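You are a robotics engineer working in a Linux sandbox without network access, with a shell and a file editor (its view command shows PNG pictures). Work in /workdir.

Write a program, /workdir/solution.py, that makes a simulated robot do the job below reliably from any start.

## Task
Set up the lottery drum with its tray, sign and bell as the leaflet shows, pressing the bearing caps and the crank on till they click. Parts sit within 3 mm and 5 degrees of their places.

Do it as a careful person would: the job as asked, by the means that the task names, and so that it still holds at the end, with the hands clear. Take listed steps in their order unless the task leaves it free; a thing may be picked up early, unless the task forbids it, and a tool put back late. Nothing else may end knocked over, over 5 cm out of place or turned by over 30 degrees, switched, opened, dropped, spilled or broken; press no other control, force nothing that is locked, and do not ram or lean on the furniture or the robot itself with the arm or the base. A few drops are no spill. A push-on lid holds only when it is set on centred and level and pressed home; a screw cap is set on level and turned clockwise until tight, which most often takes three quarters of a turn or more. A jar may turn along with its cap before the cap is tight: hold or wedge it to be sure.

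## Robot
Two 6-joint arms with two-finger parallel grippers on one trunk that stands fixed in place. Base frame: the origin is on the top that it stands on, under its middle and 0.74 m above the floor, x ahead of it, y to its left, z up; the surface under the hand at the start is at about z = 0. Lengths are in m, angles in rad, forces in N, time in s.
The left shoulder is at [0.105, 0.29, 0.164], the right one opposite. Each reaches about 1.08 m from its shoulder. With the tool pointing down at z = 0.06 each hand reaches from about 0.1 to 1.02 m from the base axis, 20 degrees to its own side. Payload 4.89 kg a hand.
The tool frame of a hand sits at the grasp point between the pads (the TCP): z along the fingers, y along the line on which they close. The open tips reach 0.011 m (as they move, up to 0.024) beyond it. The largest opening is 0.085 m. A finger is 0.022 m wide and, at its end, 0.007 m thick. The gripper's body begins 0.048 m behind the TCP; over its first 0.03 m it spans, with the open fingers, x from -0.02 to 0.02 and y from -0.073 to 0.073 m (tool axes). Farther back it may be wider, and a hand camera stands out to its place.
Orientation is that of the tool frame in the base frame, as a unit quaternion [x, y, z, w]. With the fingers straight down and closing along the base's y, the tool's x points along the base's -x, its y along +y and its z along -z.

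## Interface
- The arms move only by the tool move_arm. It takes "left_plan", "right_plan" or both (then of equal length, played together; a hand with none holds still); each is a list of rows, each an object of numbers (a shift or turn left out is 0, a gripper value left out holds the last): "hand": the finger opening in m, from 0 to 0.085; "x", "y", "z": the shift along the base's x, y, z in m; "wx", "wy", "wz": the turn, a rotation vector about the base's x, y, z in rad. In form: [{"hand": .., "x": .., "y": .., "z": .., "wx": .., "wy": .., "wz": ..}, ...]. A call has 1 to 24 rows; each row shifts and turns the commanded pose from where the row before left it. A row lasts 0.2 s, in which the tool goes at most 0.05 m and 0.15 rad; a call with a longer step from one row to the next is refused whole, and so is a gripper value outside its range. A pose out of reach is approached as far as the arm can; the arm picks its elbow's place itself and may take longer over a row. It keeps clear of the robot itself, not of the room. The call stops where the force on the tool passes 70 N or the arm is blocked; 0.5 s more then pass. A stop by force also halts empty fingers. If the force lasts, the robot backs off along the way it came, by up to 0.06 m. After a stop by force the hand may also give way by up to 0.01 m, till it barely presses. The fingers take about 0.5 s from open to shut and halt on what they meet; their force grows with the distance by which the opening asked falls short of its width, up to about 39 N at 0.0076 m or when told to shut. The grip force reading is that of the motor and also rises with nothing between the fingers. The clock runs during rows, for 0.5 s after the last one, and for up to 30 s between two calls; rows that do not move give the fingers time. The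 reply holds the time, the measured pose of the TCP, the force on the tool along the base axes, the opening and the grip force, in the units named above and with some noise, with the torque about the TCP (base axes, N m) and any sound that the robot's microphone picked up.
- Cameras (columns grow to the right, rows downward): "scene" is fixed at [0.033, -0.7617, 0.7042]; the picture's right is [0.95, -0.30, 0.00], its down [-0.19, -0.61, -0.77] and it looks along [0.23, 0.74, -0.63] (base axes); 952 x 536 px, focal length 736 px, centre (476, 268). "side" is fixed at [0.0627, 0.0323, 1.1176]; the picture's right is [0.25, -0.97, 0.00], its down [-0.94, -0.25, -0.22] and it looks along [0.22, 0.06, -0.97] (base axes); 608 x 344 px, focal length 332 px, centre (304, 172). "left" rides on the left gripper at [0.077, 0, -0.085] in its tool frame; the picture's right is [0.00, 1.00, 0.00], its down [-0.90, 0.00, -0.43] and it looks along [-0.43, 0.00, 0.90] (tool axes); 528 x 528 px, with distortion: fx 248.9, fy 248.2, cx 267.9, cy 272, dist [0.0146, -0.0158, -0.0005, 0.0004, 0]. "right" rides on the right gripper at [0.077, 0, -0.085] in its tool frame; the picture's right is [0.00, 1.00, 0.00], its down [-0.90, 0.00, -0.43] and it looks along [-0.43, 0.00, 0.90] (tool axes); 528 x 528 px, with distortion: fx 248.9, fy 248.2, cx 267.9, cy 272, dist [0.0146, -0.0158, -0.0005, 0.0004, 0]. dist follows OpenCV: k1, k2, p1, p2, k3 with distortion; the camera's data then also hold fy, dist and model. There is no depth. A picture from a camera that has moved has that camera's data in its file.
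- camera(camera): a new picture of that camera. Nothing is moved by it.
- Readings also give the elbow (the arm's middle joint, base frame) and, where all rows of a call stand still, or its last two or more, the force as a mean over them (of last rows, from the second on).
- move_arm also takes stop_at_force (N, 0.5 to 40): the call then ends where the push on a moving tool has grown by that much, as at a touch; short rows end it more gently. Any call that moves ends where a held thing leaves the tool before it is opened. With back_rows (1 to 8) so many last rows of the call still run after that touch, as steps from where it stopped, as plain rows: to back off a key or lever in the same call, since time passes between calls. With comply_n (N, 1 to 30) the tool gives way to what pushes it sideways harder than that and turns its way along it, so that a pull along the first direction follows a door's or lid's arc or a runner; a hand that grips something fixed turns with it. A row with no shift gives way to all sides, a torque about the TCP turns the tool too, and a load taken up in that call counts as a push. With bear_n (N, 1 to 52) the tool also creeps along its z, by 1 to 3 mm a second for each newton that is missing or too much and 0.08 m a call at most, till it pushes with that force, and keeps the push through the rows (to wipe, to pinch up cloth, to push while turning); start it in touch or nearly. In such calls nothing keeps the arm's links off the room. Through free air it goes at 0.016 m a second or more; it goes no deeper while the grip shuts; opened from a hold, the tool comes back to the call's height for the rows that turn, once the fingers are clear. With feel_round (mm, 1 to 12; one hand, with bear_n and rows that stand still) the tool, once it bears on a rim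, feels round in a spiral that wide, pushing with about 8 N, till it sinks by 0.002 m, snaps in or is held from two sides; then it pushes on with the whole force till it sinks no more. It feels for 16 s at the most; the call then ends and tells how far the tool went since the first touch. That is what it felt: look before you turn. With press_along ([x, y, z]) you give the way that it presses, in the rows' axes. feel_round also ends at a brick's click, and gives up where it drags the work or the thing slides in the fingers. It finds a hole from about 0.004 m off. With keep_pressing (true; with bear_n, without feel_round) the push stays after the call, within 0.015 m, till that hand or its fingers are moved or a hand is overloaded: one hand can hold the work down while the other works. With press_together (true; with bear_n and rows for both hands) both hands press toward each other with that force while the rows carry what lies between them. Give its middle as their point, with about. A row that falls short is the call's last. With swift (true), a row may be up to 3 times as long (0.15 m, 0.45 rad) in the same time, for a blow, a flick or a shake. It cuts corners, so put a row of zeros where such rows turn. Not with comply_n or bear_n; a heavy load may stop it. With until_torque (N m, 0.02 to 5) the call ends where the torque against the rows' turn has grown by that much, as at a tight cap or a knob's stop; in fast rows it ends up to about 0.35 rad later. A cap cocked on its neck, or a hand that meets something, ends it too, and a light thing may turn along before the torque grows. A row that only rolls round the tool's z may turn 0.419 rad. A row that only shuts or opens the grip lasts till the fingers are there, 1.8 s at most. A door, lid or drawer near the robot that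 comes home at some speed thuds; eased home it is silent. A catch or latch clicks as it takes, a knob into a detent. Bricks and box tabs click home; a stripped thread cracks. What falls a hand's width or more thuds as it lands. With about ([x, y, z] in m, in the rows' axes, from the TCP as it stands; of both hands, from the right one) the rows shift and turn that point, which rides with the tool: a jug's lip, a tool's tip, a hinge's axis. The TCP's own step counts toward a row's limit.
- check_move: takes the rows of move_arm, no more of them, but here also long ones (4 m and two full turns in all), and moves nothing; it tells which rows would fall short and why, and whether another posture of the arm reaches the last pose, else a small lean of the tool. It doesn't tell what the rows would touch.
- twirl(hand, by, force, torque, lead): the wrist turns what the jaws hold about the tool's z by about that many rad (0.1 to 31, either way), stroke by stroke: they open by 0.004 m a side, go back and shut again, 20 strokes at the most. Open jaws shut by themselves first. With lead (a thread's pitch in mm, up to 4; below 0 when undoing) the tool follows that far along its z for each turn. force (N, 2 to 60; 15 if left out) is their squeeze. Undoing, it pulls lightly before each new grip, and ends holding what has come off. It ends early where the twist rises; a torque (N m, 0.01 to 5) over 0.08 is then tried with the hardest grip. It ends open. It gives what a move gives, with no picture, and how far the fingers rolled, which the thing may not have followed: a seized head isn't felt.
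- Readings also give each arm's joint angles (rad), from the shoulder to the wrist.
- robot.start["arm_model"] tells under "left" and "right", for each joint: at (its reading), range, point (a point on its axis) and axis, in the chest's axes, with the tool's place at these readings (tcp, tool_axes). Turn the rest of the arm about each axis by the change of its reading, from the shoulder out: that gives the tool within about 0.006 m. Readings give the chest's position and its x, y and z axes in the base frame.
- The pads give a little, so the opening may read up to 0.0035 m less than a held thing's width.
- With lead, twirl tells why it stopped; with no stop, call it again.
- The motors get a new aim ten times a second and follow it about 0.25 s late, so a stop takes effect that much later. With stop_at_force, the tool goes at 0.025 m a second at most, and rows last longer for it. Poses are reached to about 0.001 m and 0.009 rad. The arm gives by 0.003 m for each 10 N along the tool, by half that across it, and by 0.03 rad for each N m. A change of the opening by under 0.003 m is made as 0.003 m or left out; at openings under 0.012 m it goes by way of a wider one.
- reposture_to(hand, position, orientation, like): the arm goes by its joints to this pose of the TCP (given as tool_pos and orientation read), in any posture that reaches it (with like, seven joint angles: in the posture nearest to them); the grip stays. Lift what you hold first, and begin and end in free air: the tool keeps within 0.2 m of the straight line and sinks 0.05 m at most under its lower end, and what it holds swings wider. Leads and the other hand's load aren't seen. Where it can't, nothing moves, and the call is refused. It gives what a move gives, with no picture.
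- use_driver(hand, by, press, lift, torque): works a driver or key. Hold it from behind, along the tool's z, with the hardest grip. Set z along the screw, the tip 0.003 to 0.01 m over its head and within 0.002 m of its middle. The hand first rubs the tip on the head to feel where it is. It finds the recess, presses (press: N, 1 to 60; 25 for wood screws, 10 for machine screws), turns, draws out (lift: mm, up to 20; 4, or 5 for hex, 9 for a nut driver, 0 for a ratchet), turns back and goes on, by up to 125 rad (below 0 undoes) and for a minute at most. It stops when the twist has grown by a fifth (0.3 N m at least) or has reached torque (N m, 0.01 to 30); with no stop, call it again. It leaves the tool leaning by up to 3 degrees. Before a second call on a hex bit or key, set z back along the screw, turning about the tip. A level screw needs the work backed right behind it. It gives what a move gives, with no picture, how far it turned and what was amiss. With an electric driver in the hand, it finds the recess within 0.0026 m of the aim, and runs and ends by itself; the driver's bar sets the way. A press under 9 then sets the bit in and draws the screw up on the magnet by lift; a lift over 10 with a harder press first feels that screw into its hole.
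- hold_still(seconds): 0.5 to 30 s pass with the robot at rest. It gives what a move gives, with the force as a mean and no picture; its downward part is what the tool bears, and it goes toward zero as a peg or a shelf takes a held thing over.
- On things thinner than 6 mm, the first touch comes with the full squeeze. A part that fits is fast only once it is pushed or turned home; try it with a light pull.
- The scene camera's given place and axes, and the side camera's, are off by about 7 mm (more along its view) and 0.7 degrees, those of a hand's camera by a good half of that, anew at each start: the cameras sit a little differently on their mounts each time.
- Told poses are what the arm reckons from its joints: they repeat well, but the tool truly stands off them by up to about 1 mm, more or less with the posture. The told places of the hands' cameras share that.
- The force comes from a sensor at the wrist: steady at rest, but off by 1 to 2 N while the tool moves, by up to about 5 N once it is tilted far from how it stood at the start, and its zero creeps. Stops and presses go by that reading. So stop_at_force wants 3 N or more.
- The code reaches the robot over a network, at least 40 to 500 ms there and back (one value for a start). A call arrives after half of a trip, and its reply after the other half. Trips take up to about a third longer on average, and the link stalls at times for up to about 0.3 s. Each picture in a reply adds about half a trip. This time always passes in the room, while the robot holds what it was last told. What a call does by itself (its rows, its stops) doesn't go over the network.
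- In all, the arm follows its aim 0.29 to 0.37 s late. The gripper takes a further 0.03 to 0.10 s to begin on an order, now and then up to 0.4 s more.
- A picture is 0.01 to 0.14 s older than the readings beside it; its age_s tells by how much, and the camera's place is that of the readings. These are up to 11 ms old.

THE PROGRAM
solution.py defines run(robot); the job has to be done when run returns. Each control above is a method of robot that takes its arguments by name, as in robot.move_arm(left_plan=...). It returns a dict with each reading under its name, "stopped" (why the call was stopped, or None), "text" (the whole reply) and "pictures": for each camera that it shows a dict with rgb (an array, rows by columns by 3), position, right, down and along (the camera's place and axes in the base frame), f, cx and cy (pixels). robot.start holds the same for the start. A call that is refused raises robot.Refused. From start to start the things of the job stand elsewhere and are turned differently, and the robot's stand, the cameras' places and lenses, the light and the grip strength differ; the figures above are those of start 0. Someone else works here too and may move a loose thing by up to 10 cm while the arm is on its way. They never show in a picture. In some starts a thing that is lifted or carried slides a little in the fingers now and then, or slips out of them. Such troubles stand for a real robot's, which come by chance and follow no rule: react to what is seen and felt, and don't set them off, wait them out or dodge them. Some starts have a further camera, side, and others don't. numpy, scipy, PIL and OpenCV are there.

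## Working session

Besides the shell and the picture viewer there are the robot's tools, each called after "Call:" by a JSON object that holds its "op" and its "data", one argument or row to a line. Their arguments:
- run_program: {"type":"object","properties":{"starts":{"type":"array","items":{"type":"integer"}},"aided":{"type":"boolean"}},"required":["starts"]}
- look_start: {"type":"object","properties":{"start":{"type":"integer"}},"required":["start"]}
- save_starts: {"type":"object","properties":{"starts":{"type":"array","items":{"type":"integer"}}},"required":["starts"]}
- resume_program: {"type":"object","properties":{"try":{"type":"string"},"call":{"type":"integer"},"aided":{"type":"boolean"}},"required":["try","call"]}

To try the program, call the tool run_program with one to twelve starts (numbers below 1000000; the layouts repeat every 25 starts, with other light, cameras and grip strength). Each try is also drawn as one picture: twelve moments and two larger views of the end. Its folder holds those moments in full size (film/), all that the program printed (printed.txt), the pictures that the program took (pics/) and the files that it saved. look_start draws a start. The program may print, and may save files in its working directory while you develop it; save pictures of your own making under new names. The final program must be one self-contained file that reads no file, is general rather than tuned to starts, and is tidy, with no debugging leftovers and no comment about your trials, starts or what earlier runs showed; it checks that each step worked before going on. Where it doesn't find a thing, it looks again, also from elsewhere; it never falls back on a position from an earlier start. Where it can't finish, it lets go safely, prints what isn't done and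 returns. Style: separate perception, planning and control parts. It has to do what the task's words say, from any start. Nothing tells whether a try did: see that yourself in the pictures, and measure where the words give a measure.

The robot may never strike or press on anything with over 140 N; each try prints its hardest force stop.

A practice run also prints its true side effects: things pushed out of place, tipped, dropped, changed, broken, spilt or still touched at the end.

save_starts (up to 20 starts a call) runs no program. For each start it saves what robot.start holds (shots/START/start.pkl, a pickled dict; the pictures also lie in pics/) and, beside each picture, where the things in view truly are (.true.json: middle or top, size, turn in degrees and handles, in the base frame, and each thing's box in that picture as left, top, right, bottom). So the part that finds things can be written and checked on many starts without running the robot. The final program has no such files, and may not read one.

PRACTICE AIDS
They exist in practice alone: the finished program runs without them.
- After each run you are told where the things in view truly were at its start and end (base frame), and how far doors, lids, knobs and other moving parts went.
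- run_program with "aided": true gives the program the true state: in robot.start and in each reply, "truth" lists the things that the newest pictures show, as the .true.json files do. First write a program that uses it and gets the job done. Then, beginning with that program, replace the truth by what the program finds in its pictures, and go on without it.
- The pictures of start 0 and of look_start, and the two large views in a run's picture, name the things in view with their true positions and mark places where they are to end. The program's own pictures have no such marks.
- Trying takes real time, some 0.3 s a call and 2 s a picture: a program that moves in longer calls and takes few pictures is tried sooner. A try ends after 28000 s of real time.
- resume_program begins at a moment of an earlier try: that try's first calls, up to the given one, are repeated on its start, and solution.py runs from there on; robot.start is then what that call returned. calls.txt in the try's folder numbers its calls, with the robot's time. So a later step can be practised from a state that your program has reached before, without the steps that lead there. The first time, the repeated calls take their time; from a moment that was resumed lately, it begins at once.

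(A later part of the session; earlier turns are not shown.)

View /workdir/tmp/o.png

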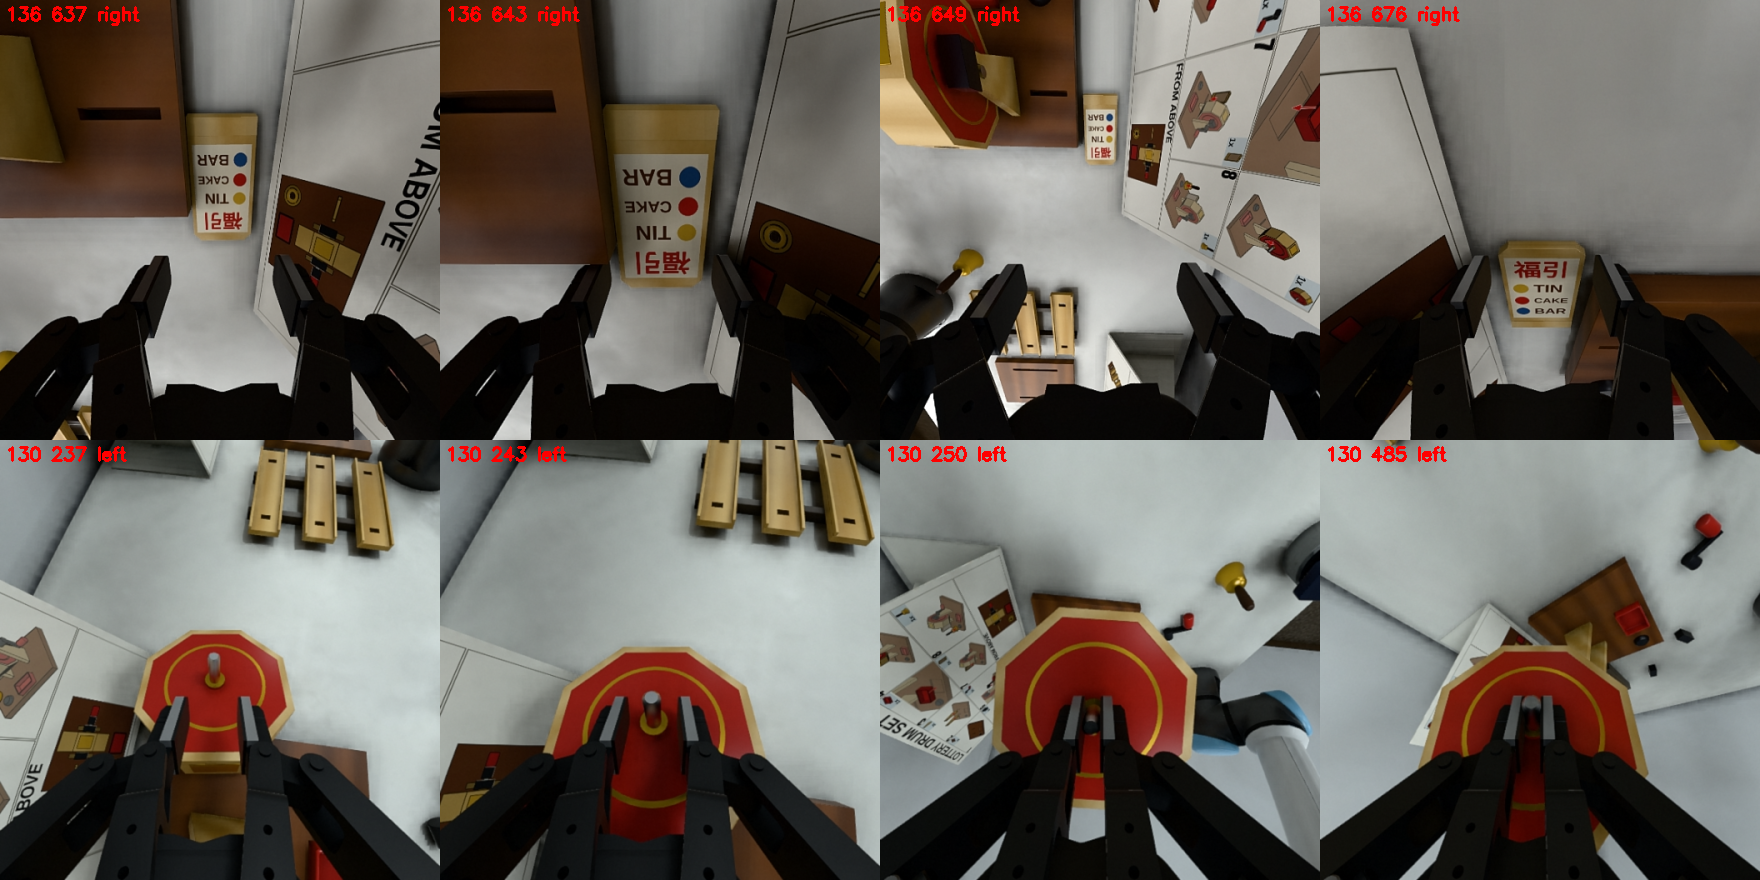

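```bash
cd /workdir && cat src/a_geometry.py | sed -n 1,230p; cat tmp/pdev.py | head -40
```

```text
"""Sets up the lottery drum: posts, tray, drum, bearing caps, crank, sign, bell.

The file has five parts: geometry and the parts' shapes, perception, planning,
control, and the job itself.  Lengths are in metres, poses are 4x4 matrices.
"""
import contextlib
import functools
import itertools
import re
from collections import namedtuple

import cv2
import numpy as np
from scipy.spatial import ConvexHull
from scipy.spatial.transform import Rotation

# =============================================================================
# Geometry
# =============================================================================

MM = 0.001
DEG = np.pi / 180
X, Y, Z = np.eye(3)


def first(entry):
    """What a score or cost with its subject is sorted by."""
    return entry[0]


def unit(v):
    v = np.asarray(v, float)
    return v / np.maximum(np.linalg.norm(v, axis=-1, keepdims=True), 1e-12)


def frame(rotation=None, origin=(0, 0, 0)):
    pose = np.eye(4)
    if rotation is not None:
        pose[:3, :3] = rotation
    pose[:3, 3] = origin
    return pose


def shift(x=0.0, y=0.0, z=0.0):
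    return frame(None, (x, y, z))


def turn(vector, about=(0, 0, 0)):
    """The pose that turns by a rotation vector about a point."""
    rotation = cv2.Rodrigues(np.asarray(vector, float))[0]
    return frame(rotation, about - rotation @ np.asarray(about, float))


def twist(six):
    """The pose of a shift (first three numbers) and a turn (last three)."""
    return shift(*six[:3]) @ turn(six[3:])


def inverse(pose):
    return frame(pose[:3, :3].T, -pose[:3, :3].T @ pose[:3, 3])


def place(pose, points):
    return np.asarray(points, float) @ pose[:3, :3].T + pose[:3, 3]


def rotation_between(start, end):
    """The rotation vector, in the outer axes, from one pose to another."""
    return Rotation.from_matrix(end[:3, :3] @ start[:3, :3].T).as_rotvec()


def gap(one, other):
    """Distance and angle between two poses."""
    return np.linalg.norm(one[:3, 3] - other[:3, 3]), np.linalg.norm(rotation_between(one, other))


def heading(pose):
    return np.arctan2(pose[1, 0], pose[0, 0])


def slant(pose):
    """How far a pose's z axis is from pointing straight down."""
    return np.arccos(np.clip(-pose[2, 2], -1, 1))


def wrap(angle):
    return (angle + np.pi) % (2 * np.pi) - np.pi


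class Solid:
    """A convex body of one colour: its corners, face planes and edges."""

    def __init__(self, corners, colour=None):
        self.corners = np.asarray(corners, float)
        self.colour = colour
        hull = ConvexHull(self.corners)
        planes = hull.equations
        _, distinct = np.unique(np.round(planes, 5) + 0.0, axis=0, return_index=True)
        self.normals, self.offsets = planes[distinct, :3], planes[distinct, 3]
        self.triangles = self.corners[hull.simplices]
        self.triangle_normals = planes[:, :3]
        self.edges = []
        for i, neighbours in enumerate(hull.neighbors):
            for k, j in enumerate(neighbours):
                if i < j and planes[i, :3] @ planes[j, :3] < 0.9999:
                    a, b = self.corners[np.delete(hull.simplices[i], k)]
                    self.edges.append((a, b, planes[i, :3], planes[j, :3]))

    def distance(self, points):
        """Signed distance to the nearest face plane; never more than the true distance."""
        return (points @ self.normals.T + self.offsets).max(axis=-1)

    def crossed(self, points, eye):
        """Which of the sight lines from the points to the eye pass through the body."""
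        at_point = points @ self.normals.T + self.offsets + 0.15 * MM
        at_eye = self.normals @ eye + self.offsets + 0.15 * MM
        slope = at_point - at_eye
        share = at_point / np.where(np.abs(slope) < 1e-12, 1e-12, slope)
        enters = np.where(slope >= 0, share, 0.0).max(axis=1)
        leaves = np.where(slope < 0, share, 1.0).min(axis=1)
        return np.maximum(enters, 0.0) < np.minimum(leaves, 1.0)


def box(xs, ys, zs, colour=None):
    """A box from its ranges in millimetres."""
    return Solid(np.array(list(itertools.product(xs, ys, zs)), float) * MM, colour)


def plate(outline, thickness, colour):
    """A flat piece in the x-z plane from its outline in millimetres."""
    return Solid(np.array([(x, y, z) for x, z in outline for y in (-thickness / 2, thickness / 2)]) * MM, colour)


def turned(profile, colour, axis=2, centre=(0, 0, 0), sides=24):
    """A body of revolution from (place along the axis, radius) pairs in millimetres."""
    angles = (np.arange(sides) + 0.5) * 2 * np.pi / sides
    corners = np.array([(r * np.cos(a), r * np.sin(a), h) for h, r in profile for a in angles])
    return Solid((np.roll(corners, axis + 1, axis=1) + centre) * MM, colour)


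def outline(points, normal):
    """The edges of a closed line, in millimetres, drawn on or cut into a face."""
    points = np.asarray(points, float) * MM
    return [(a, b, normal, normal) for a, b in zip(points, np.roll(points, -1, axis=0))]


def rectangle(x, y, width, depth, z):
    return outline([(x + i * width / 2, y + j * depth / 2, z) for i, j in ((-1, -1), (1, -1), (1, 1), (-1, 1))], Z)


class Shape:
    """A rigid thing made of solids, with sample points on its edges and its surface."""

    def __init__(self, solids, lines=(), spacing=2.5 * MM):
        self.solids, self.lines = solids, lines
        self.corners = np.vstack([solid.corners for solid in solids])
        self.low, self.high = self.corners.min(axis=0), self.corners.max(axis=0)
        self.centre = (self.low + self.high) / 2
        self.radius = np.linalg.norm(self.corners - self.centre, axis=1).max()
        self._sample_edges(spacing)
        self._sample_surface(spacing)
        points = np.vstack([self.corners, self.edge_points, self.skin] + [solid.corners.mean(axis=0) for solid in solids])
        self.probes = points[np.unique(np.round(points / (6 * MM)), axis=0, return_index=True)[1]]

    def _buried(self, points, owner, depth):
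        others = [solid.distance(points) < -depth for solid in self.solids if solid is not owner]
        return np.any(others, axis=0) if others else np.zeros(len(points), bool)

    def _sample_edges(self, spacing):
        rows, self.edge_colours = [], []
        sources = [(solid, edge) for solid in self.solids for edge in solid.edges]
        for solid, (a, b, left, right) in sources + [(None, line) for line in self.lines]:
            length = np.linalg.norm(b - a)
            if length < 0.4 * spacing:
                continue
            count = max(1, int(length / spacing))
            points = a + (np.arange(count)[:, None] + 0.5) / count * (b - a)
            rounded = solid is not None and left @ right > np.cos(35 * DEG)
            if solid is not None:
                points = points[~self._buried(points, solid, -0.01 * MM)]
            rows += [np.r_[point, unit(b - a), left, right, rounded] for point in points]
            self.edge_colours += [solid.colour if solid else ""] * len(points)
        rows = np.array(rows)
        self.edge_points, self.edge_ways = rows[:, 0:3], rows[:, 3:6]
        self.edge_faces, self.edge_rounded = (rows[:, 6:9], rows[:, 9:12]), rows[:, 12] > 0
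        self.edge_colours = np.array(self.edge_colours)

    def _sample_surface(self, spacing):
        random = np.random.default_rng(0)
        points, normals, colours = [], [], []
        for solid in self.solids:
            a, b, c = solid.triangles.transpose(1, 0, 2)
            areas = np.linalg.norm(np.cross(b - a, c - a), axis=1) / 2
            count = int(areas.sum() / (1.6 * spacing) ** 2) + 4
            picks = np.searchsorted(np.cumsum(areas), (np.arange(count) + 0.5) / count * areas.sum())
            found = np.einsum("nk,nkd->nd", random.dirichlet(np.ones(3), count), solid.triangles[picks])
            keep = ~self._buried(found, solid, -0.01 * MM)
            points.append(found[keep])
            normals.append(solid.triangle_normals[picks][keep])
            colours += [solid.colour] * int(keep.sum())
        self.skin, self.skin_normals, self.skin_colours = np.vstack(points), np.vstack(normals), np.array(colours)

    def distance(self, points):
        return np.min([solid.distance(points) for solid in self.solids], axis=0)

    def within(self, points, reach):
        """Which points lie within reach of the bounding box."""
        return np.all((points > self.low - reach) & (points < self.high + reach), axis=-1)

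    def hides(self, points, eye):
        """Which points the shape hides from an eye; a solid that holds the eye hides nothing."""
        sights = unit(points - eye)
        aside = np.linalg.norm(np.cross(sights, self.centre - eye), axis=1)
        near, hidden = np.flatnonzero(aside < self.radius), np.zeros(len(points), bool)
        for solid in self.solids if len(near) else []:
            if solid.distance(eye) > 6 * MM:
                hidden[near] |= solid.crossed(points[near], eye)
        return hidden


def joined(*pieces):
    """One shape out of several, each given with its pose."""
    solids = [Solid(place(pose, solid.corners), solid.colour) for shape, pose in pieces for solid in shape.solids]
    lines = [(*place(pose, line[:2]), *(line[2:] @ pose[:3, :3].T)) for shape, pose in pieces for line in shape.lines]
    return Shape(solids, lines, spacing=4 * MM)


def room_among(points, bodies):
    """How far each point is from the nearest of some things, given as shapes and poses; at most a metre."""
    return np.min([np.ones(len(points))] + [shape.distance(place(inverse(pose), points)) for shape, pose in bodies], axis=0)
exec(open('/workdir/tmp/dev.py').read())
for f in 'b_parts c_robot d_perception'.split(): exec(compile(open(f'/workdir/src/{f}.py').read(),f,'exec'))
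exec(open('/workdir/tmp/truth.py').read())
NAMES={'lottery drum base':'base','drum post':'post','prize sign':'sign','post rack':'rack','ball tray':'tray','bearing cap':'cap','hand bell':'bell','lottery drum':'drum','drum crank':'crank','lottery drum leaflet':'leaflet'}
def mkview(l,mounts):
    r=l['read']; h=l['hand']; bodies=[(MAST,SAME)]; C=[]
    for k in HANDS:
        P=frame(Rotation.from_quat(r[k+'_orientation']).as_matrix(),r[k+'_tool_pos']); bodies.append((gripper(min(max(r[k+'_width'],0),WIDEST)),P))
        C.append(forward(k,np.delete(r[k+'_joint angles'],2))[1][0])
        if k==h: tool=P
    v=View(l["pic"],tool,mounts[h],bodies,(np.vstack(C),np.tile(BALL_RADII,2))); v.tag=l['tag']; v.hand=h; v.rgb=l['pic']['rgb']; v.tool=tool
    return v
def data(s):
    D=pickle.load(open(f'/workdir/runs/006_start{s}/data.pkl','rb')); mounts={h:np.eye(4) for h in HANDS}
    import os
    f=f'/workdir/tmp/mounts{s}.pkl'
    if os.path.exists(f) and USECAL: mounts=pickle.load(open(f,'rb'))
    return [mkview(l,mounts) for l in D['log']],[(NAMES[t['name']],)+true_pose(t) for t in D['truth']],mounts
USECAL=True
def overlay(v,shape,P,size=400,pad=1.25,draw=True,gam=0.6):
    c=v.project(place(P,shape.corners)); mid=(c.min(0)+c.max(0))/2; r=(c.max(0)-c.min(0)).max()/2*pad; k=size/(2*r)
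    A=np.array([[-k,0,size/2+k*mid[0]],[0,-k,size/2+k*mid[1]]]); im=cv2.warpAffine(v.rgb,A,(size,size),flags=cv2.INTER_CUBIC); im=(255*(im/255.)**gam).astype(np.uint8).copy()
    if draw:
        picked,px,ac,rim=_edges_in(v,shape,P); ok=~shape.hides(shape.edge_points[picked],place(inverse(P),v.eye))
        for p,m in zip(px[ok],rim[ok]): cv2.circle(im,tuple(np.rint(A@np.r_[p,1]).astype(int)),1,(0,255,0) if m else (0,255,255),-1)
    return im
```

```bash
cd /workdir; wc -l src/*.py exp/*.py; cat src/a_geometry.py src/b_parts.py
```

```text
   230 src/a_geometry.py
   159 src/b_parts.py
   105 src/c_robot.py
   586 src/d_perception.py
   497 src/e_planning.py
   300 src/f_control.py
   240 src/g_lookout.py
   247 src/h_fitter.py
   198 src/i_job.py
     6 exp/d1.py
    34 exp/dropdata.py
    21 exp/drops.py
    71 exp/e1.py
    56 exp/lib.py
     5 exp/r1.py
    11 exp/r2.py
    43 exp/r3.py
    15 exp/scan.py
   133 exp/trace.py
  2957 total
"""Sets up the lottery drum: posts, tray, drum, bearing caps, crank, sign, bell.

The file has five parts: geometry and the parts' shapes, perception, planning,
control, and the job itself.  Lengths are in metres, poses are 4x4 matrices.
"""
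import contextlib
import functools
import itertools
import re
from collections import namedtuple

import cv2
import numpy as np
from scipy.spatial import ConvexHull
from scipy.spatial.transform import Rotation

# =============================================================================
# Geometry
# =============================================================================

MM = 0.001
DEG = np.pi / 180
X, Y, Z = np.eye(3)


def first(entry):
    """What a score or cost with its subject is sorted by."""
    return entry[0]


def unit(v):
    v = np.asarray(v, float)
    return v / np.maximum(np.linalg.norm(v, axis=-1, keepdims=True), 1e-12)


def frame(rotation=None, origin=(0, 0, 0)):
    pose = np.eye(4)
    if rotation is not None:
        pose[:3, :3] = rotation
    pose[:3, 3] = origin
    return pose


def shift(x=0.0, y=0.0, z=0.0):
    return frame(None, (x, y, z))


def turn(vector, about=(0, 0, 0)):
    """The pose that turns by a rotation vector about a point."""
    rotation = cv2.Rodrigues(np.asarray(vector, float))[0]
    return frame(rotation, about - rotation @ np.asarray(about, float))


def twist(six):
    """The pose of a shift (first three numbers) and a turn (last three)."""
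    return shift(*six[:3]) @ turn(six[3:])


def inverse(pose):
    return frame(pose[:3, :3].T, -pose[:3, :3].T @ pose[:3, 3])


def place(pose, points):
    return np.asarray(points, float) @ pose[:3, :3].T + pose[:3, 3]


def rotation_between(start, end):
    """The rotation vector, in the outer axes, from one pose to another."""
    return Rotation.from_matrix(end[:3, :3] @ start[:3, :3].T).as_rotvec()


def gap(one, other):
    """Distance and angle between two poses."""
    return np.linalg.norm(one[:3, 3] - other[:3, 3]), np.linalg.norm(rotation_between(one, other))


def heading(pose):
    return np.arctan2(pose[1, 0], pose[0, 0])


def slant(pose):
    """How far a pose's z axis is from pointing straight down."""
    return np.arccos(np.clip(-pose[2, 2], -1, 1))


def wrap(angle):
    return (angle + np.pi) % (2 * np.pi) - np.pi


class Solid:
    """A convex body of one colour: its corners, face planes and edges."""

    def __init__(self, corners, colour=None):
        self.corners = np.asarray(corners, float)
        self.colour = colour
        hull = ConvexHull(self.corners)
        planes = hull.equations
        _, distinct = np.unique(np.round(planes, 5) + 0.0, axis=0, return_index=True)
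        self.normals, self.offsets = planes[distinct, :3], planes[distinct, 3]
        self.triangles = self.corners[hull.simplices]
        self.triangle_normals = planes[:, :3]
        self.edges = []
        for i, neighbours in enumerate(hull.neighbors):
            for k, j in enumerate(neighbours):
                if i < j and planes[i, :3] @ planes[j, :3] < 0.9999:
                    a, b = self.corners[np.delete(hull.simplices[i], k)]
                    self.edges.append((a, b, planes[i, :3], planes[j, :3]))

    def distance(self, points):
        """Signed distance to the nearest face plane; never more than the true distance."""
        return (points @ self.normals.T + self.offsets).max(axis=-1)

    def crossed(self, points, eye):
        """Which of the sight lines from the points to the eye pass through the body."""
        at_point = points @ self.normals.T + self.offsets + 0.15 * MM
        at_eye = self.normals @ eye + self.offsets + 0.15 * MM
        slope = at_point - at_eye
        share = at_point / np.where(np.abs(slope) < 1e-12, 1e-12, slope)
        enters = np.where(slope >= 0, share, 0.0).max(axis=1)
        leaves = np.where(slope < 0, share, 1.0).min(axis=1)
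        return np.maximum(enters, 0.0) < np.minimum(leaves, 1.0)


def box(xs, ys, zs, colour=None):
    """A box from its ranges in millimetres."""
    return Solid(np.array(list(itertools.product(xs, ys, zs)), float) * MM, colour)


def plate(outline, thickness, colour):
    """A flat piece in the x-z plane from its outline in millimetres."""
    return Solid(np.array([(x, y, z) for x, z in outline for y in (-thickness / 2, thickness / 2)]) * MM, colour)


def turned(profile, colour, axis=2, centre=(0, 0, 0), sides=24):
    """A body of revolution from (place along the axis, radius) pairs in millimetres."""
    angles = (np.arange(sides) + 0.5) * 2 * np.pi / sides
    corners = np.array([(r * np.cos(a), r * np.sin(a), h) for h, r in profile for a in angles])
    return Solid((np.roll(corners, axis + 1, axis=1) + centre) * MM, colour)


def outline(points, normal):
    """The edges of a closed line, in millimetres, drawn on or cut into a face."""
    points = np.asarray(points, float) * MM
    return [(a, b, normal, normal) for a, b in zip(points, np.roll(points, -1, axis=0))]


def rectangle(x, y, width, depth, z):
    return outline([(x + i * width / 2, y + j * depth / 2, z) for i, j in ((-1, -1), (1, -1), (1, 1), (-1, 1))], Z)


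class Shape:
    """A rigid thing made of solids, with sample points on its edges and its surface."""

    def __init__(self, solids, lines=(), spacing=2.5 * MM):
        self.solids, self.lines = solids, lines
        self.corners = np.vstack([solid.corners for solid in solids])
        self.low, self.high = self.corners.min(axis=0), self.corners.max(axis=0)
        self.centre = (self.low + self.high) / 2
        self.radius = np.linalg.norm(self.corners - self.centre, axis=1).max()
        self._sample_edges(spacing)
        self._sample_surface(spacing)
        points = np.vstack([self.corners, self.edge_points, self.skin] + [solid.corners.mean(axis=0) for solid in solids])
        self.probes = points[np.unique(np.round(points / (6 * MM)), axis=0, return_index=True)[1]]

    def _buried(self, points, owner, depth):
        others = [solid.distance(points) < -depth for solid in self.solids if solid is not owner]
        return np.any(others, axis=0) if others else np.zeros(len(points), bool)

    def _sample_edges(self, spacing):
        rows, self.edge_colours = [], []
        sources = [(solid, edge) for solid in self.solids for edge in solid.edges]
        for solid, (a, b, left, right) in sources + [(None, line) for line in self.lines]:
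            length = np.linalg.norm(b - a)
            if length < 0.4 * spacing:
                continue
            count = max(1, int(length / spacing))
            points = a + (np.arange(count)[:, None] + 0.5) / count * (b - a)
            rounded = solid is not None and left @ right > np.cos(35 * DEG)
            if solid is not None:
                points = points[~self._buried(points, solid, -0.01 * MM)]
            rows += [np.r_[point, unit(b - a), left, right, rounded] for point in points]
            self.edge_colours += [solid.colour if solid else ""] * len(points)
        rows = np.array(rows)
        self.edge_points, self.edge_ways = rows[:, 0:3], rows[:, 3:6]
        self.edge_faces, self.edge_rounded = (rows[:, 6:9], rows[:, 9:12]), rows[:, 12] > 0
        self.edge_colours = np.array(self.edge_colours)

    def _sample_surface(self, spacing):
        random = np.random.default_rng(0)
        points, normals, colours = [], [], []
        for solid in self.solids:
            a, b, c = solid.triangles.transpose(1, 0, 2)
            areas = np.linalg.norm(np.cross(b - a, c - a), axis=1) / 2
            count = int(areas.sum() / (1.6 * spacing) ** 2) + 4
            picks = np.searchsorted(np.cumsum(areas), (np.arange(count) + 0.5) / count * areas.sum())
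            found = np.einsum("nk,nkd->nd", random.dirichlet(np.ones(3), count), solid.triangles[picks])
            keep = ~self._buried(found, solid, -0.01 * MM)
            points.append(found[keep])
            normals.append(solid.triangle_normals[picks][keep])
            colours += [solid.colour] * int(keep.sum())
        self.skin, self.skin_normals, self.skin_colours = np.vstack(points), np.vstack(normals), np.array(colours)

    def distance(self, points):
        return np.min([solid.distance(points) for solid in self.solids], axis=0)

    def within(self, points, reach):
        """Which points lie within reach of the bounding box."""
        return np.all((points > self.low - reach) & (points < self.high + reach), axis=-1)

    def hides(self, points, eye):
        """Which points the shape hides from an eye; a solid that holds the eye hides nothing."""
        sights = unit(points - eye)
        aside = np.linalg.norm(np.cross(sights, self.centre - eye), axis=1)
        near, hidden = np.flatnonzero(aside < self.radius), np.zeros(len(points), bool)
        for solid in self.solids if len(near) else []:
            if solid.distance(eye) > 6 * MM:
                hidden[near] |= solid.crossed(points[near], eye)
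        return hidden


def joined(*pieces):
    """One shape out of several, each given with its pose."""
    solids = [Solid(place(pose, solid.corners), solid.colour) for shape, pose in pieces for solid in shape.solids]
    lines = [(*place(pose, line[:2]), *(line[2:] @ pose[:3, :3].T)) for shape, pose in pieces for line in shape.lines]
    return Shape(solids, lines, spacing=4 * MM)


def room_among(points, bodies):
    """How far each point is from the nearest of some things, given as shapes and poses; at most a metre."""
    return np.min([np.ones(len(points))] + [shape.distance(place(inverse(pose), points)) for shape, pose in bodies], axis=0)

# =============================================================================
# The kit: shapes in millimetres.  The base's x runs along the axle to the crank.
# =============================================================================

BASE_TOP = 22.0
POST_X, AXLE_Y, AXLE_Z = 39.0, 35.0, 117.0
POST_HEIGHT = 116.0
SIGN_AT, TRAY_AT, BELL_AT = (-88.0, 40.0), (0.0, -74.0), (-85.0, -68.0)
RACK_TOP, RACK_PITCH = 24.0, 55.0
CRANK_THROW = 46.0


def _octagon(apothem, x):
    radius = apothem / np.cos(22.5 * DEG)
    return [(x, radius * np.cos(a), radius * np.sin(a)) for a in (22.5 + 45 * np.arange(8)) * DEG]


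def _on_leaflet(corners, colour, proud=0.2):
    """A patch of print, given along and up the leaning sheet."""
    sheet = shift(-96.5 * MM, 0, 2 * MM) @ turn(30 * DEG * Y)
    return Solid(place(sheet, np.array([(x, -u, v) for u, v in corners for x in (-proud, 3.0)]) * MM), colour)


BASE = Shape(
    [box((-125, 125), (-110, 110), (0, BASE_TOP), "brown"),
     turned([(BASE_TOP, 17.5), (29.5, 16), (31, 14)], "black", centre=(*BELL_AT, 0))],
    rectangle(-POST_X, AXLE_Y, 13, 41, BASE_TOP) + rectangle(POST_X, AXLE_Y, 13, 41, BASE_TOP)
    + rectangle(*SIGN_AT, 51, 7, BASE_TOP) + rectangle(*TRAY_AT, 72, 52, BASE_TOP), spacing=4 * MM)
POST = Shape(
    [plate([(-34, 0), (34, 0), (15, 91), (-15, 91)], 12, "wood"),
     plate([(-20, -16), (20, -16), (20, 0), (-20, 0)], 12, "wood")]
    + [plate([(5.5 * s, 91), (15 * s, 91), (15 * s, 114.5), (13.5 * s, POST_HEIGHT), (7.5 * s, POST_HEIGHT),
              (5.5 * s, 113)], 12, "wood") for s in (-1, 1)])
SIGN = Shape(
    [plate([(-25, -14), (25, -14), (25, 81), (20, 86), (-20, 86), (-25, 81)], 6, "card")],
    [edge for s in (-1, 1) for edge in outline([(-22, 3 * s, 5), (22, 3 * s, 5), (22, 3 * s, 79), (-22, 3 * s, 79)], s * Y)])
RACK = Shape(
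    [box((-42.5, 42.5), (-80, 80), (0, RACK_TOP), "rack")],
    rectangle(0, -RACK_PITCH, 42, 14, RACK_TOP) + rectangle(0, 0, 42, 14, RACK_TOP) + rectangle(0, RACK_PITCH, 52, 8, RACK_TOP),
    spacing=4 * MM)
RACK_PLACES = {"post 1": shift(0, -RACK_PITCH * MM, RACK_TOP * MM), "post 2": shift(0, 0, RACK_TOP * MM),
               "sign": shift(0, RACK_PITCH * MM, RACK_TOP * MM)}
FULL_RACK = joined((RACK, np.eye(4)), *zip((POST, POST, SIGN), RACK_PLACES.values()))
TRAY = Shape(
    [Solid(np.array([(i * x, j * y, z) for x, y in ((34.8, 22), (32, 24.8)) for i in (-1, 1) for j in (-1, 1)
                     for z in (0.5, 19.6)]) * MM, "red")], rectangle(0, 0, 64.5, 44.5, 19.6))
DRUM = Shape(
    [Solid(np.array(_octagon(69.3, -27) + _octagon(69.3, 27)) * MM, "wood"),
     Solid(np.array(_octagon(63.5, -27.1) + _octagon(63.5, 27.1)) * MM, "red"),
     box((-18, 18), (-20, 20), (60, 69.5), "gold"),
     turned([(-32, 9), (32, 9)], "gold", axis=0),
     turned([(-48, 5), (64.5, 5), (66, 3.7)], "steel", axis=0)], spacing=3.5 * MM)
CAP = Shape([box((-18.5, 18.5), (-9.5, 9.5), (0, 22), "black")], spacing=2 * MM)
CRANK = Shape(
    [turned([(0, 11), (24, 11)], "black", axis=0),
     box((18, 24), (-6.5, 6.5), (-CRANK_THROW - 6, 0), "black"),
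     turned([(24, 8), (28, 11), (53, 11), (56, 9.3)], "red", axis=0, centre=(0, 0, -CRANK_THROW))], spacing=2 * MM)
BELL = Shape(
    [turned([(0, 24.5), (2, 24), (10, 20)], "gold"),
     turned([(10, 20), (34, 16.8), (39, 13.5), (42, 7)], "gold"),
     turned([(42, 5), (78, 8.3), (88, 8.3), (93, 7), (96, 4.8)], "handle")])
LEAFLET = Shape(
    [_on_leaflet([(-210, 0), (210, 0), (210, 303), (-210, 303)], "white", 0.0),
     _on_leaflet([(-198, 216), (-141, 194), (-106, 221), (-163, 243)], "brown"),
     _on_leaflet([(-146, 35), (-90, 13), (-56, 42), (-112, 50)], "brown"),
     _on_leaflet([(63, 13), (91, 13), (91, 81), (63, 81)], "brown"),
     _on_leaflet([(113, 13), (141, 13), (141, 81), (113, 81)], "brown"),
     _on_leaflet([(29, 226), (56, 214), (72, 233), (42, 243)], "red")], spacing=8 * MM)
# The table to the right of the kit, seen from the leaflet: other work lies there, and the hands keep off it.
NEXT_PLACE = Shape([box((-450, -130), (-900, -385), (0, 32))], spacing=40 * MM)
NEXT_STAND = Shape([box((-110, 100), (-900, -500), (0, 270))], spacing=40 * MM)


# A grip: the point between the pads, the line on which they close, the width there (mm), how far the
# fingertips may go beyond the point (mm, best first), and what the grip costs compared with the best one.
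Grip = namedtuple("Grip", "point axis width depths cost")
# A kind of part: its shape, the turns that leave it looking the same, the poses it can rest in, the grips
# for fitting it, and more grips for picking it up from where it has fallen.
Kind = namedtuple("Kind", "shape twins rests grips spares", defaults=[(), ()])


def _resting(shape, *turns):
    """The poses of a shape lying on z = 0, middle over the origin, after each of some turns."""
    poses = [turn(np.array(vector) * DEG) for vector in turns]
    return [shift(*-place(pose, shape.centre)[:2], -place(pose, shape.corners)[:, 2].min()) @ pose for pose in poses]


def _all_round(point, line, width, depths, count):
    """Grips from all sides on something round that runs along x or z."""
    return [Grip(point, turn(angle * line)[:3, :3] @ Y, width, depths, 0) for angle in np.arange(count) * np.pi / count]


SAME, HALF_TURN = np.eye(4), turn(np.pi * Z)
DRUM_FACES = [turn(k * 45 * DEG * X) for k in range(8)]
SIX_SIDES = ((0, 0, 0), (90, 0, 0), (-90, 0, 0), (0, 90, 0), (0, -90, 0), (180, 0, 0))
KINDS = {
    "base": Kind(BASE, [SAME], [SAME]),
    "leaflet": Kind(LEAFLET, [SAME], [SAME]),
    "rack": Kind(RACK, [SAME], [SAME]),
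    "post": Kind(POST, [SAME, HALF_TURN], _resting(POST, *SIX_SIDES[:3]),
                 [Grip((0, 0, 94), Y, 12, (20,), 0), Grip((0, 0, 100), X, 30, (8, 4, 1), 0.5), Grip((0, 0, 96), X, 30, (-2, -5), 1.25)],
                 [Grip((0, 0, -9), X, 40, (3, 0), 0.8), Grip((0, 0, 0), Y, 12, (8,), 0.3),
                  Grip((0, 0, 35), Y, 12, (0,), 0.3), Grip((0, 0, 108), X, 30, (3, 0), 1.2)]),
    "sign": Kind(SIGN, [SAME, HALF_TURN], _resting(SIGN, *SIX_SIDES[:5]),
                 [Grip((0, 0, 64), Y, 6, (18,), 0)] + [Grip((0, 0, z), X, 50, (-9,), 1.5) for z in (45, 70)],
                 [Grip((0, 0, z), X, 50, (10, 1.5, -1.4, -4.7, -9), 0.5 + abs(z - 50) / 80) for z in (45, 70, 10)]
                 + [Grip((0, 0, 36), Y, 6, (0,), 0.3), Grip((0, 0, 5), Y, 6, (10,), 0.3)]),
    "tray": Kind(TRAY, [SAME, HALF_TURN], _resting(TRAY, *SIX_SIDES),
                 [Grip((0, 0, 13), axis, width, depths, cost + extra) for axis, width, cost in ((Y, 50, 0), (X, 70, 0.4))
                  for depths, extra in (((6,), 0), ((3, 0), 0.8))]),
    "drum": Kind(DRUM, [SAME], _resting(DRUM, *[(45 * k, 0, 0) for k in range(8)]),
                 [Grip((0, 0, 0), X, 54, (-31, -38), 0)],
                 [Grip((0, 0, 0), X, 54, (-45, -52), 0.5)]
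                 + [grip._replace(cost=2) for x in (-42, 48) for grip in _all_round((x, 0, 0), X, 10, (7, 1), 4)]),
    "cap": Kind(CAP, [SAME, HALF_TURN], _resting(CAP, *SIX_SIDES),
                [Grip((0, y, 13), X, 37, (7, 3), abs(y) / 20) for y in (0, -4, 4)],
                [Grip((0, 0, 11), axis, width, (6, 2, -1), 0.3) for axis, width in ((X, 37), (Y, 19), (Z, 22))]),
    "crank": Kind(CRANK, [SAME], _resting(CRANK, (-90, 0, 0), (90, 0, 0)),
                  [Grip((41, 0, -CRANK_THROW), Z, 22, (7, 4, 2), 0)],
                  _all_round((41, 0, -CRANK_THROW), X, 22, (7, 2), 4)[:2] + _all_round((9, 0, 0), X, 22, (7, 2), 4)),
    "bell": Kind(BELL, [turn(a * Z) for a in np.arange(4) * 90 * DEG], _resting(BELL, (0, 0, 0), (101.5, 0, 0)),
                 _all_round((0, 0, 78), Z, 16, (16, 6, 0), 6), _all_round((0, 0, 56), Z, 13, (8, 2), 12)),
}


def _points(*ranges):
    return np.array(list(itertools.product(*(np.unique(np.linspace(*ends, 16)) for ends in ranges)))) * MM


# Some parts have the same outline when upside down.  These patches are plain at the right end and not at the other.
Patch = namedtuple("Patch", "points normals")
PLAIN_PATCHES = {"tray": Patch(_points((-32, 32), (-22, 22), (0.5, 0.5)), np.array([-Z])),
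                 "cap": Patch(_points((-16, 16), (-7, 7), (22, 22)), np.array([Z])),
                 "sign": Patch(_points((-21, 21), (0, 0), (-10, 1)), np.array([Y, -Y]))}
HATCH, BESIDE_HATCH = _points((-13, 13), (-15, 15), (69.3, 69.3)), _points((-22.5, -22.5), (-22, 22), (69.3, 69.3))


def _seat(x, y, z, quarter_turns=0):
    return shift(x * MM, y * MM, z * MM) @ turn(quarter_turns * 90 * DEG * Z)


# The leaflet's steps in order: each part's place on the base, over what length it slides in, and from which side.
Step = namedtuple("Step", "seat entry side", defaults=[Z])
STEPS = {
    "post 1": Step(_seat(-POST_X, AXLE_Y, BASE_TOP, 1), 16 * MM),
    "post 2": Step(_seat(POST_X, AXLE_Y, BASE_TOP, 1), 16 * MM),
    "tray": Step(_seat(*TRAY_AT, BASE_TOP - 5), 5 * MM),
    "drum": Step(_seat(0, AXLE_Y, AXLE_Z), 29 * MM),
    "cap 1": Step(_seat(-POST_X, AXLE_Y, 128, 1), 10 * MM),
    "cap 2": Step(_seat(POST_X, AXLE_Y, 128, 1), 10 * MM),
    "crank": Step(_seat(52, AXLE_Y, AXLE_Z), 14 * MM, X),
    "sign": Step(_seat(*SIGN_AT, BASE_TOP), 14 * MM),
    "bell": Step(_seat(*BELL_AT, BASE_TOP), 9 * MM),
}


def kind_of(name):
    return KINDS[name.split()[0]]
```

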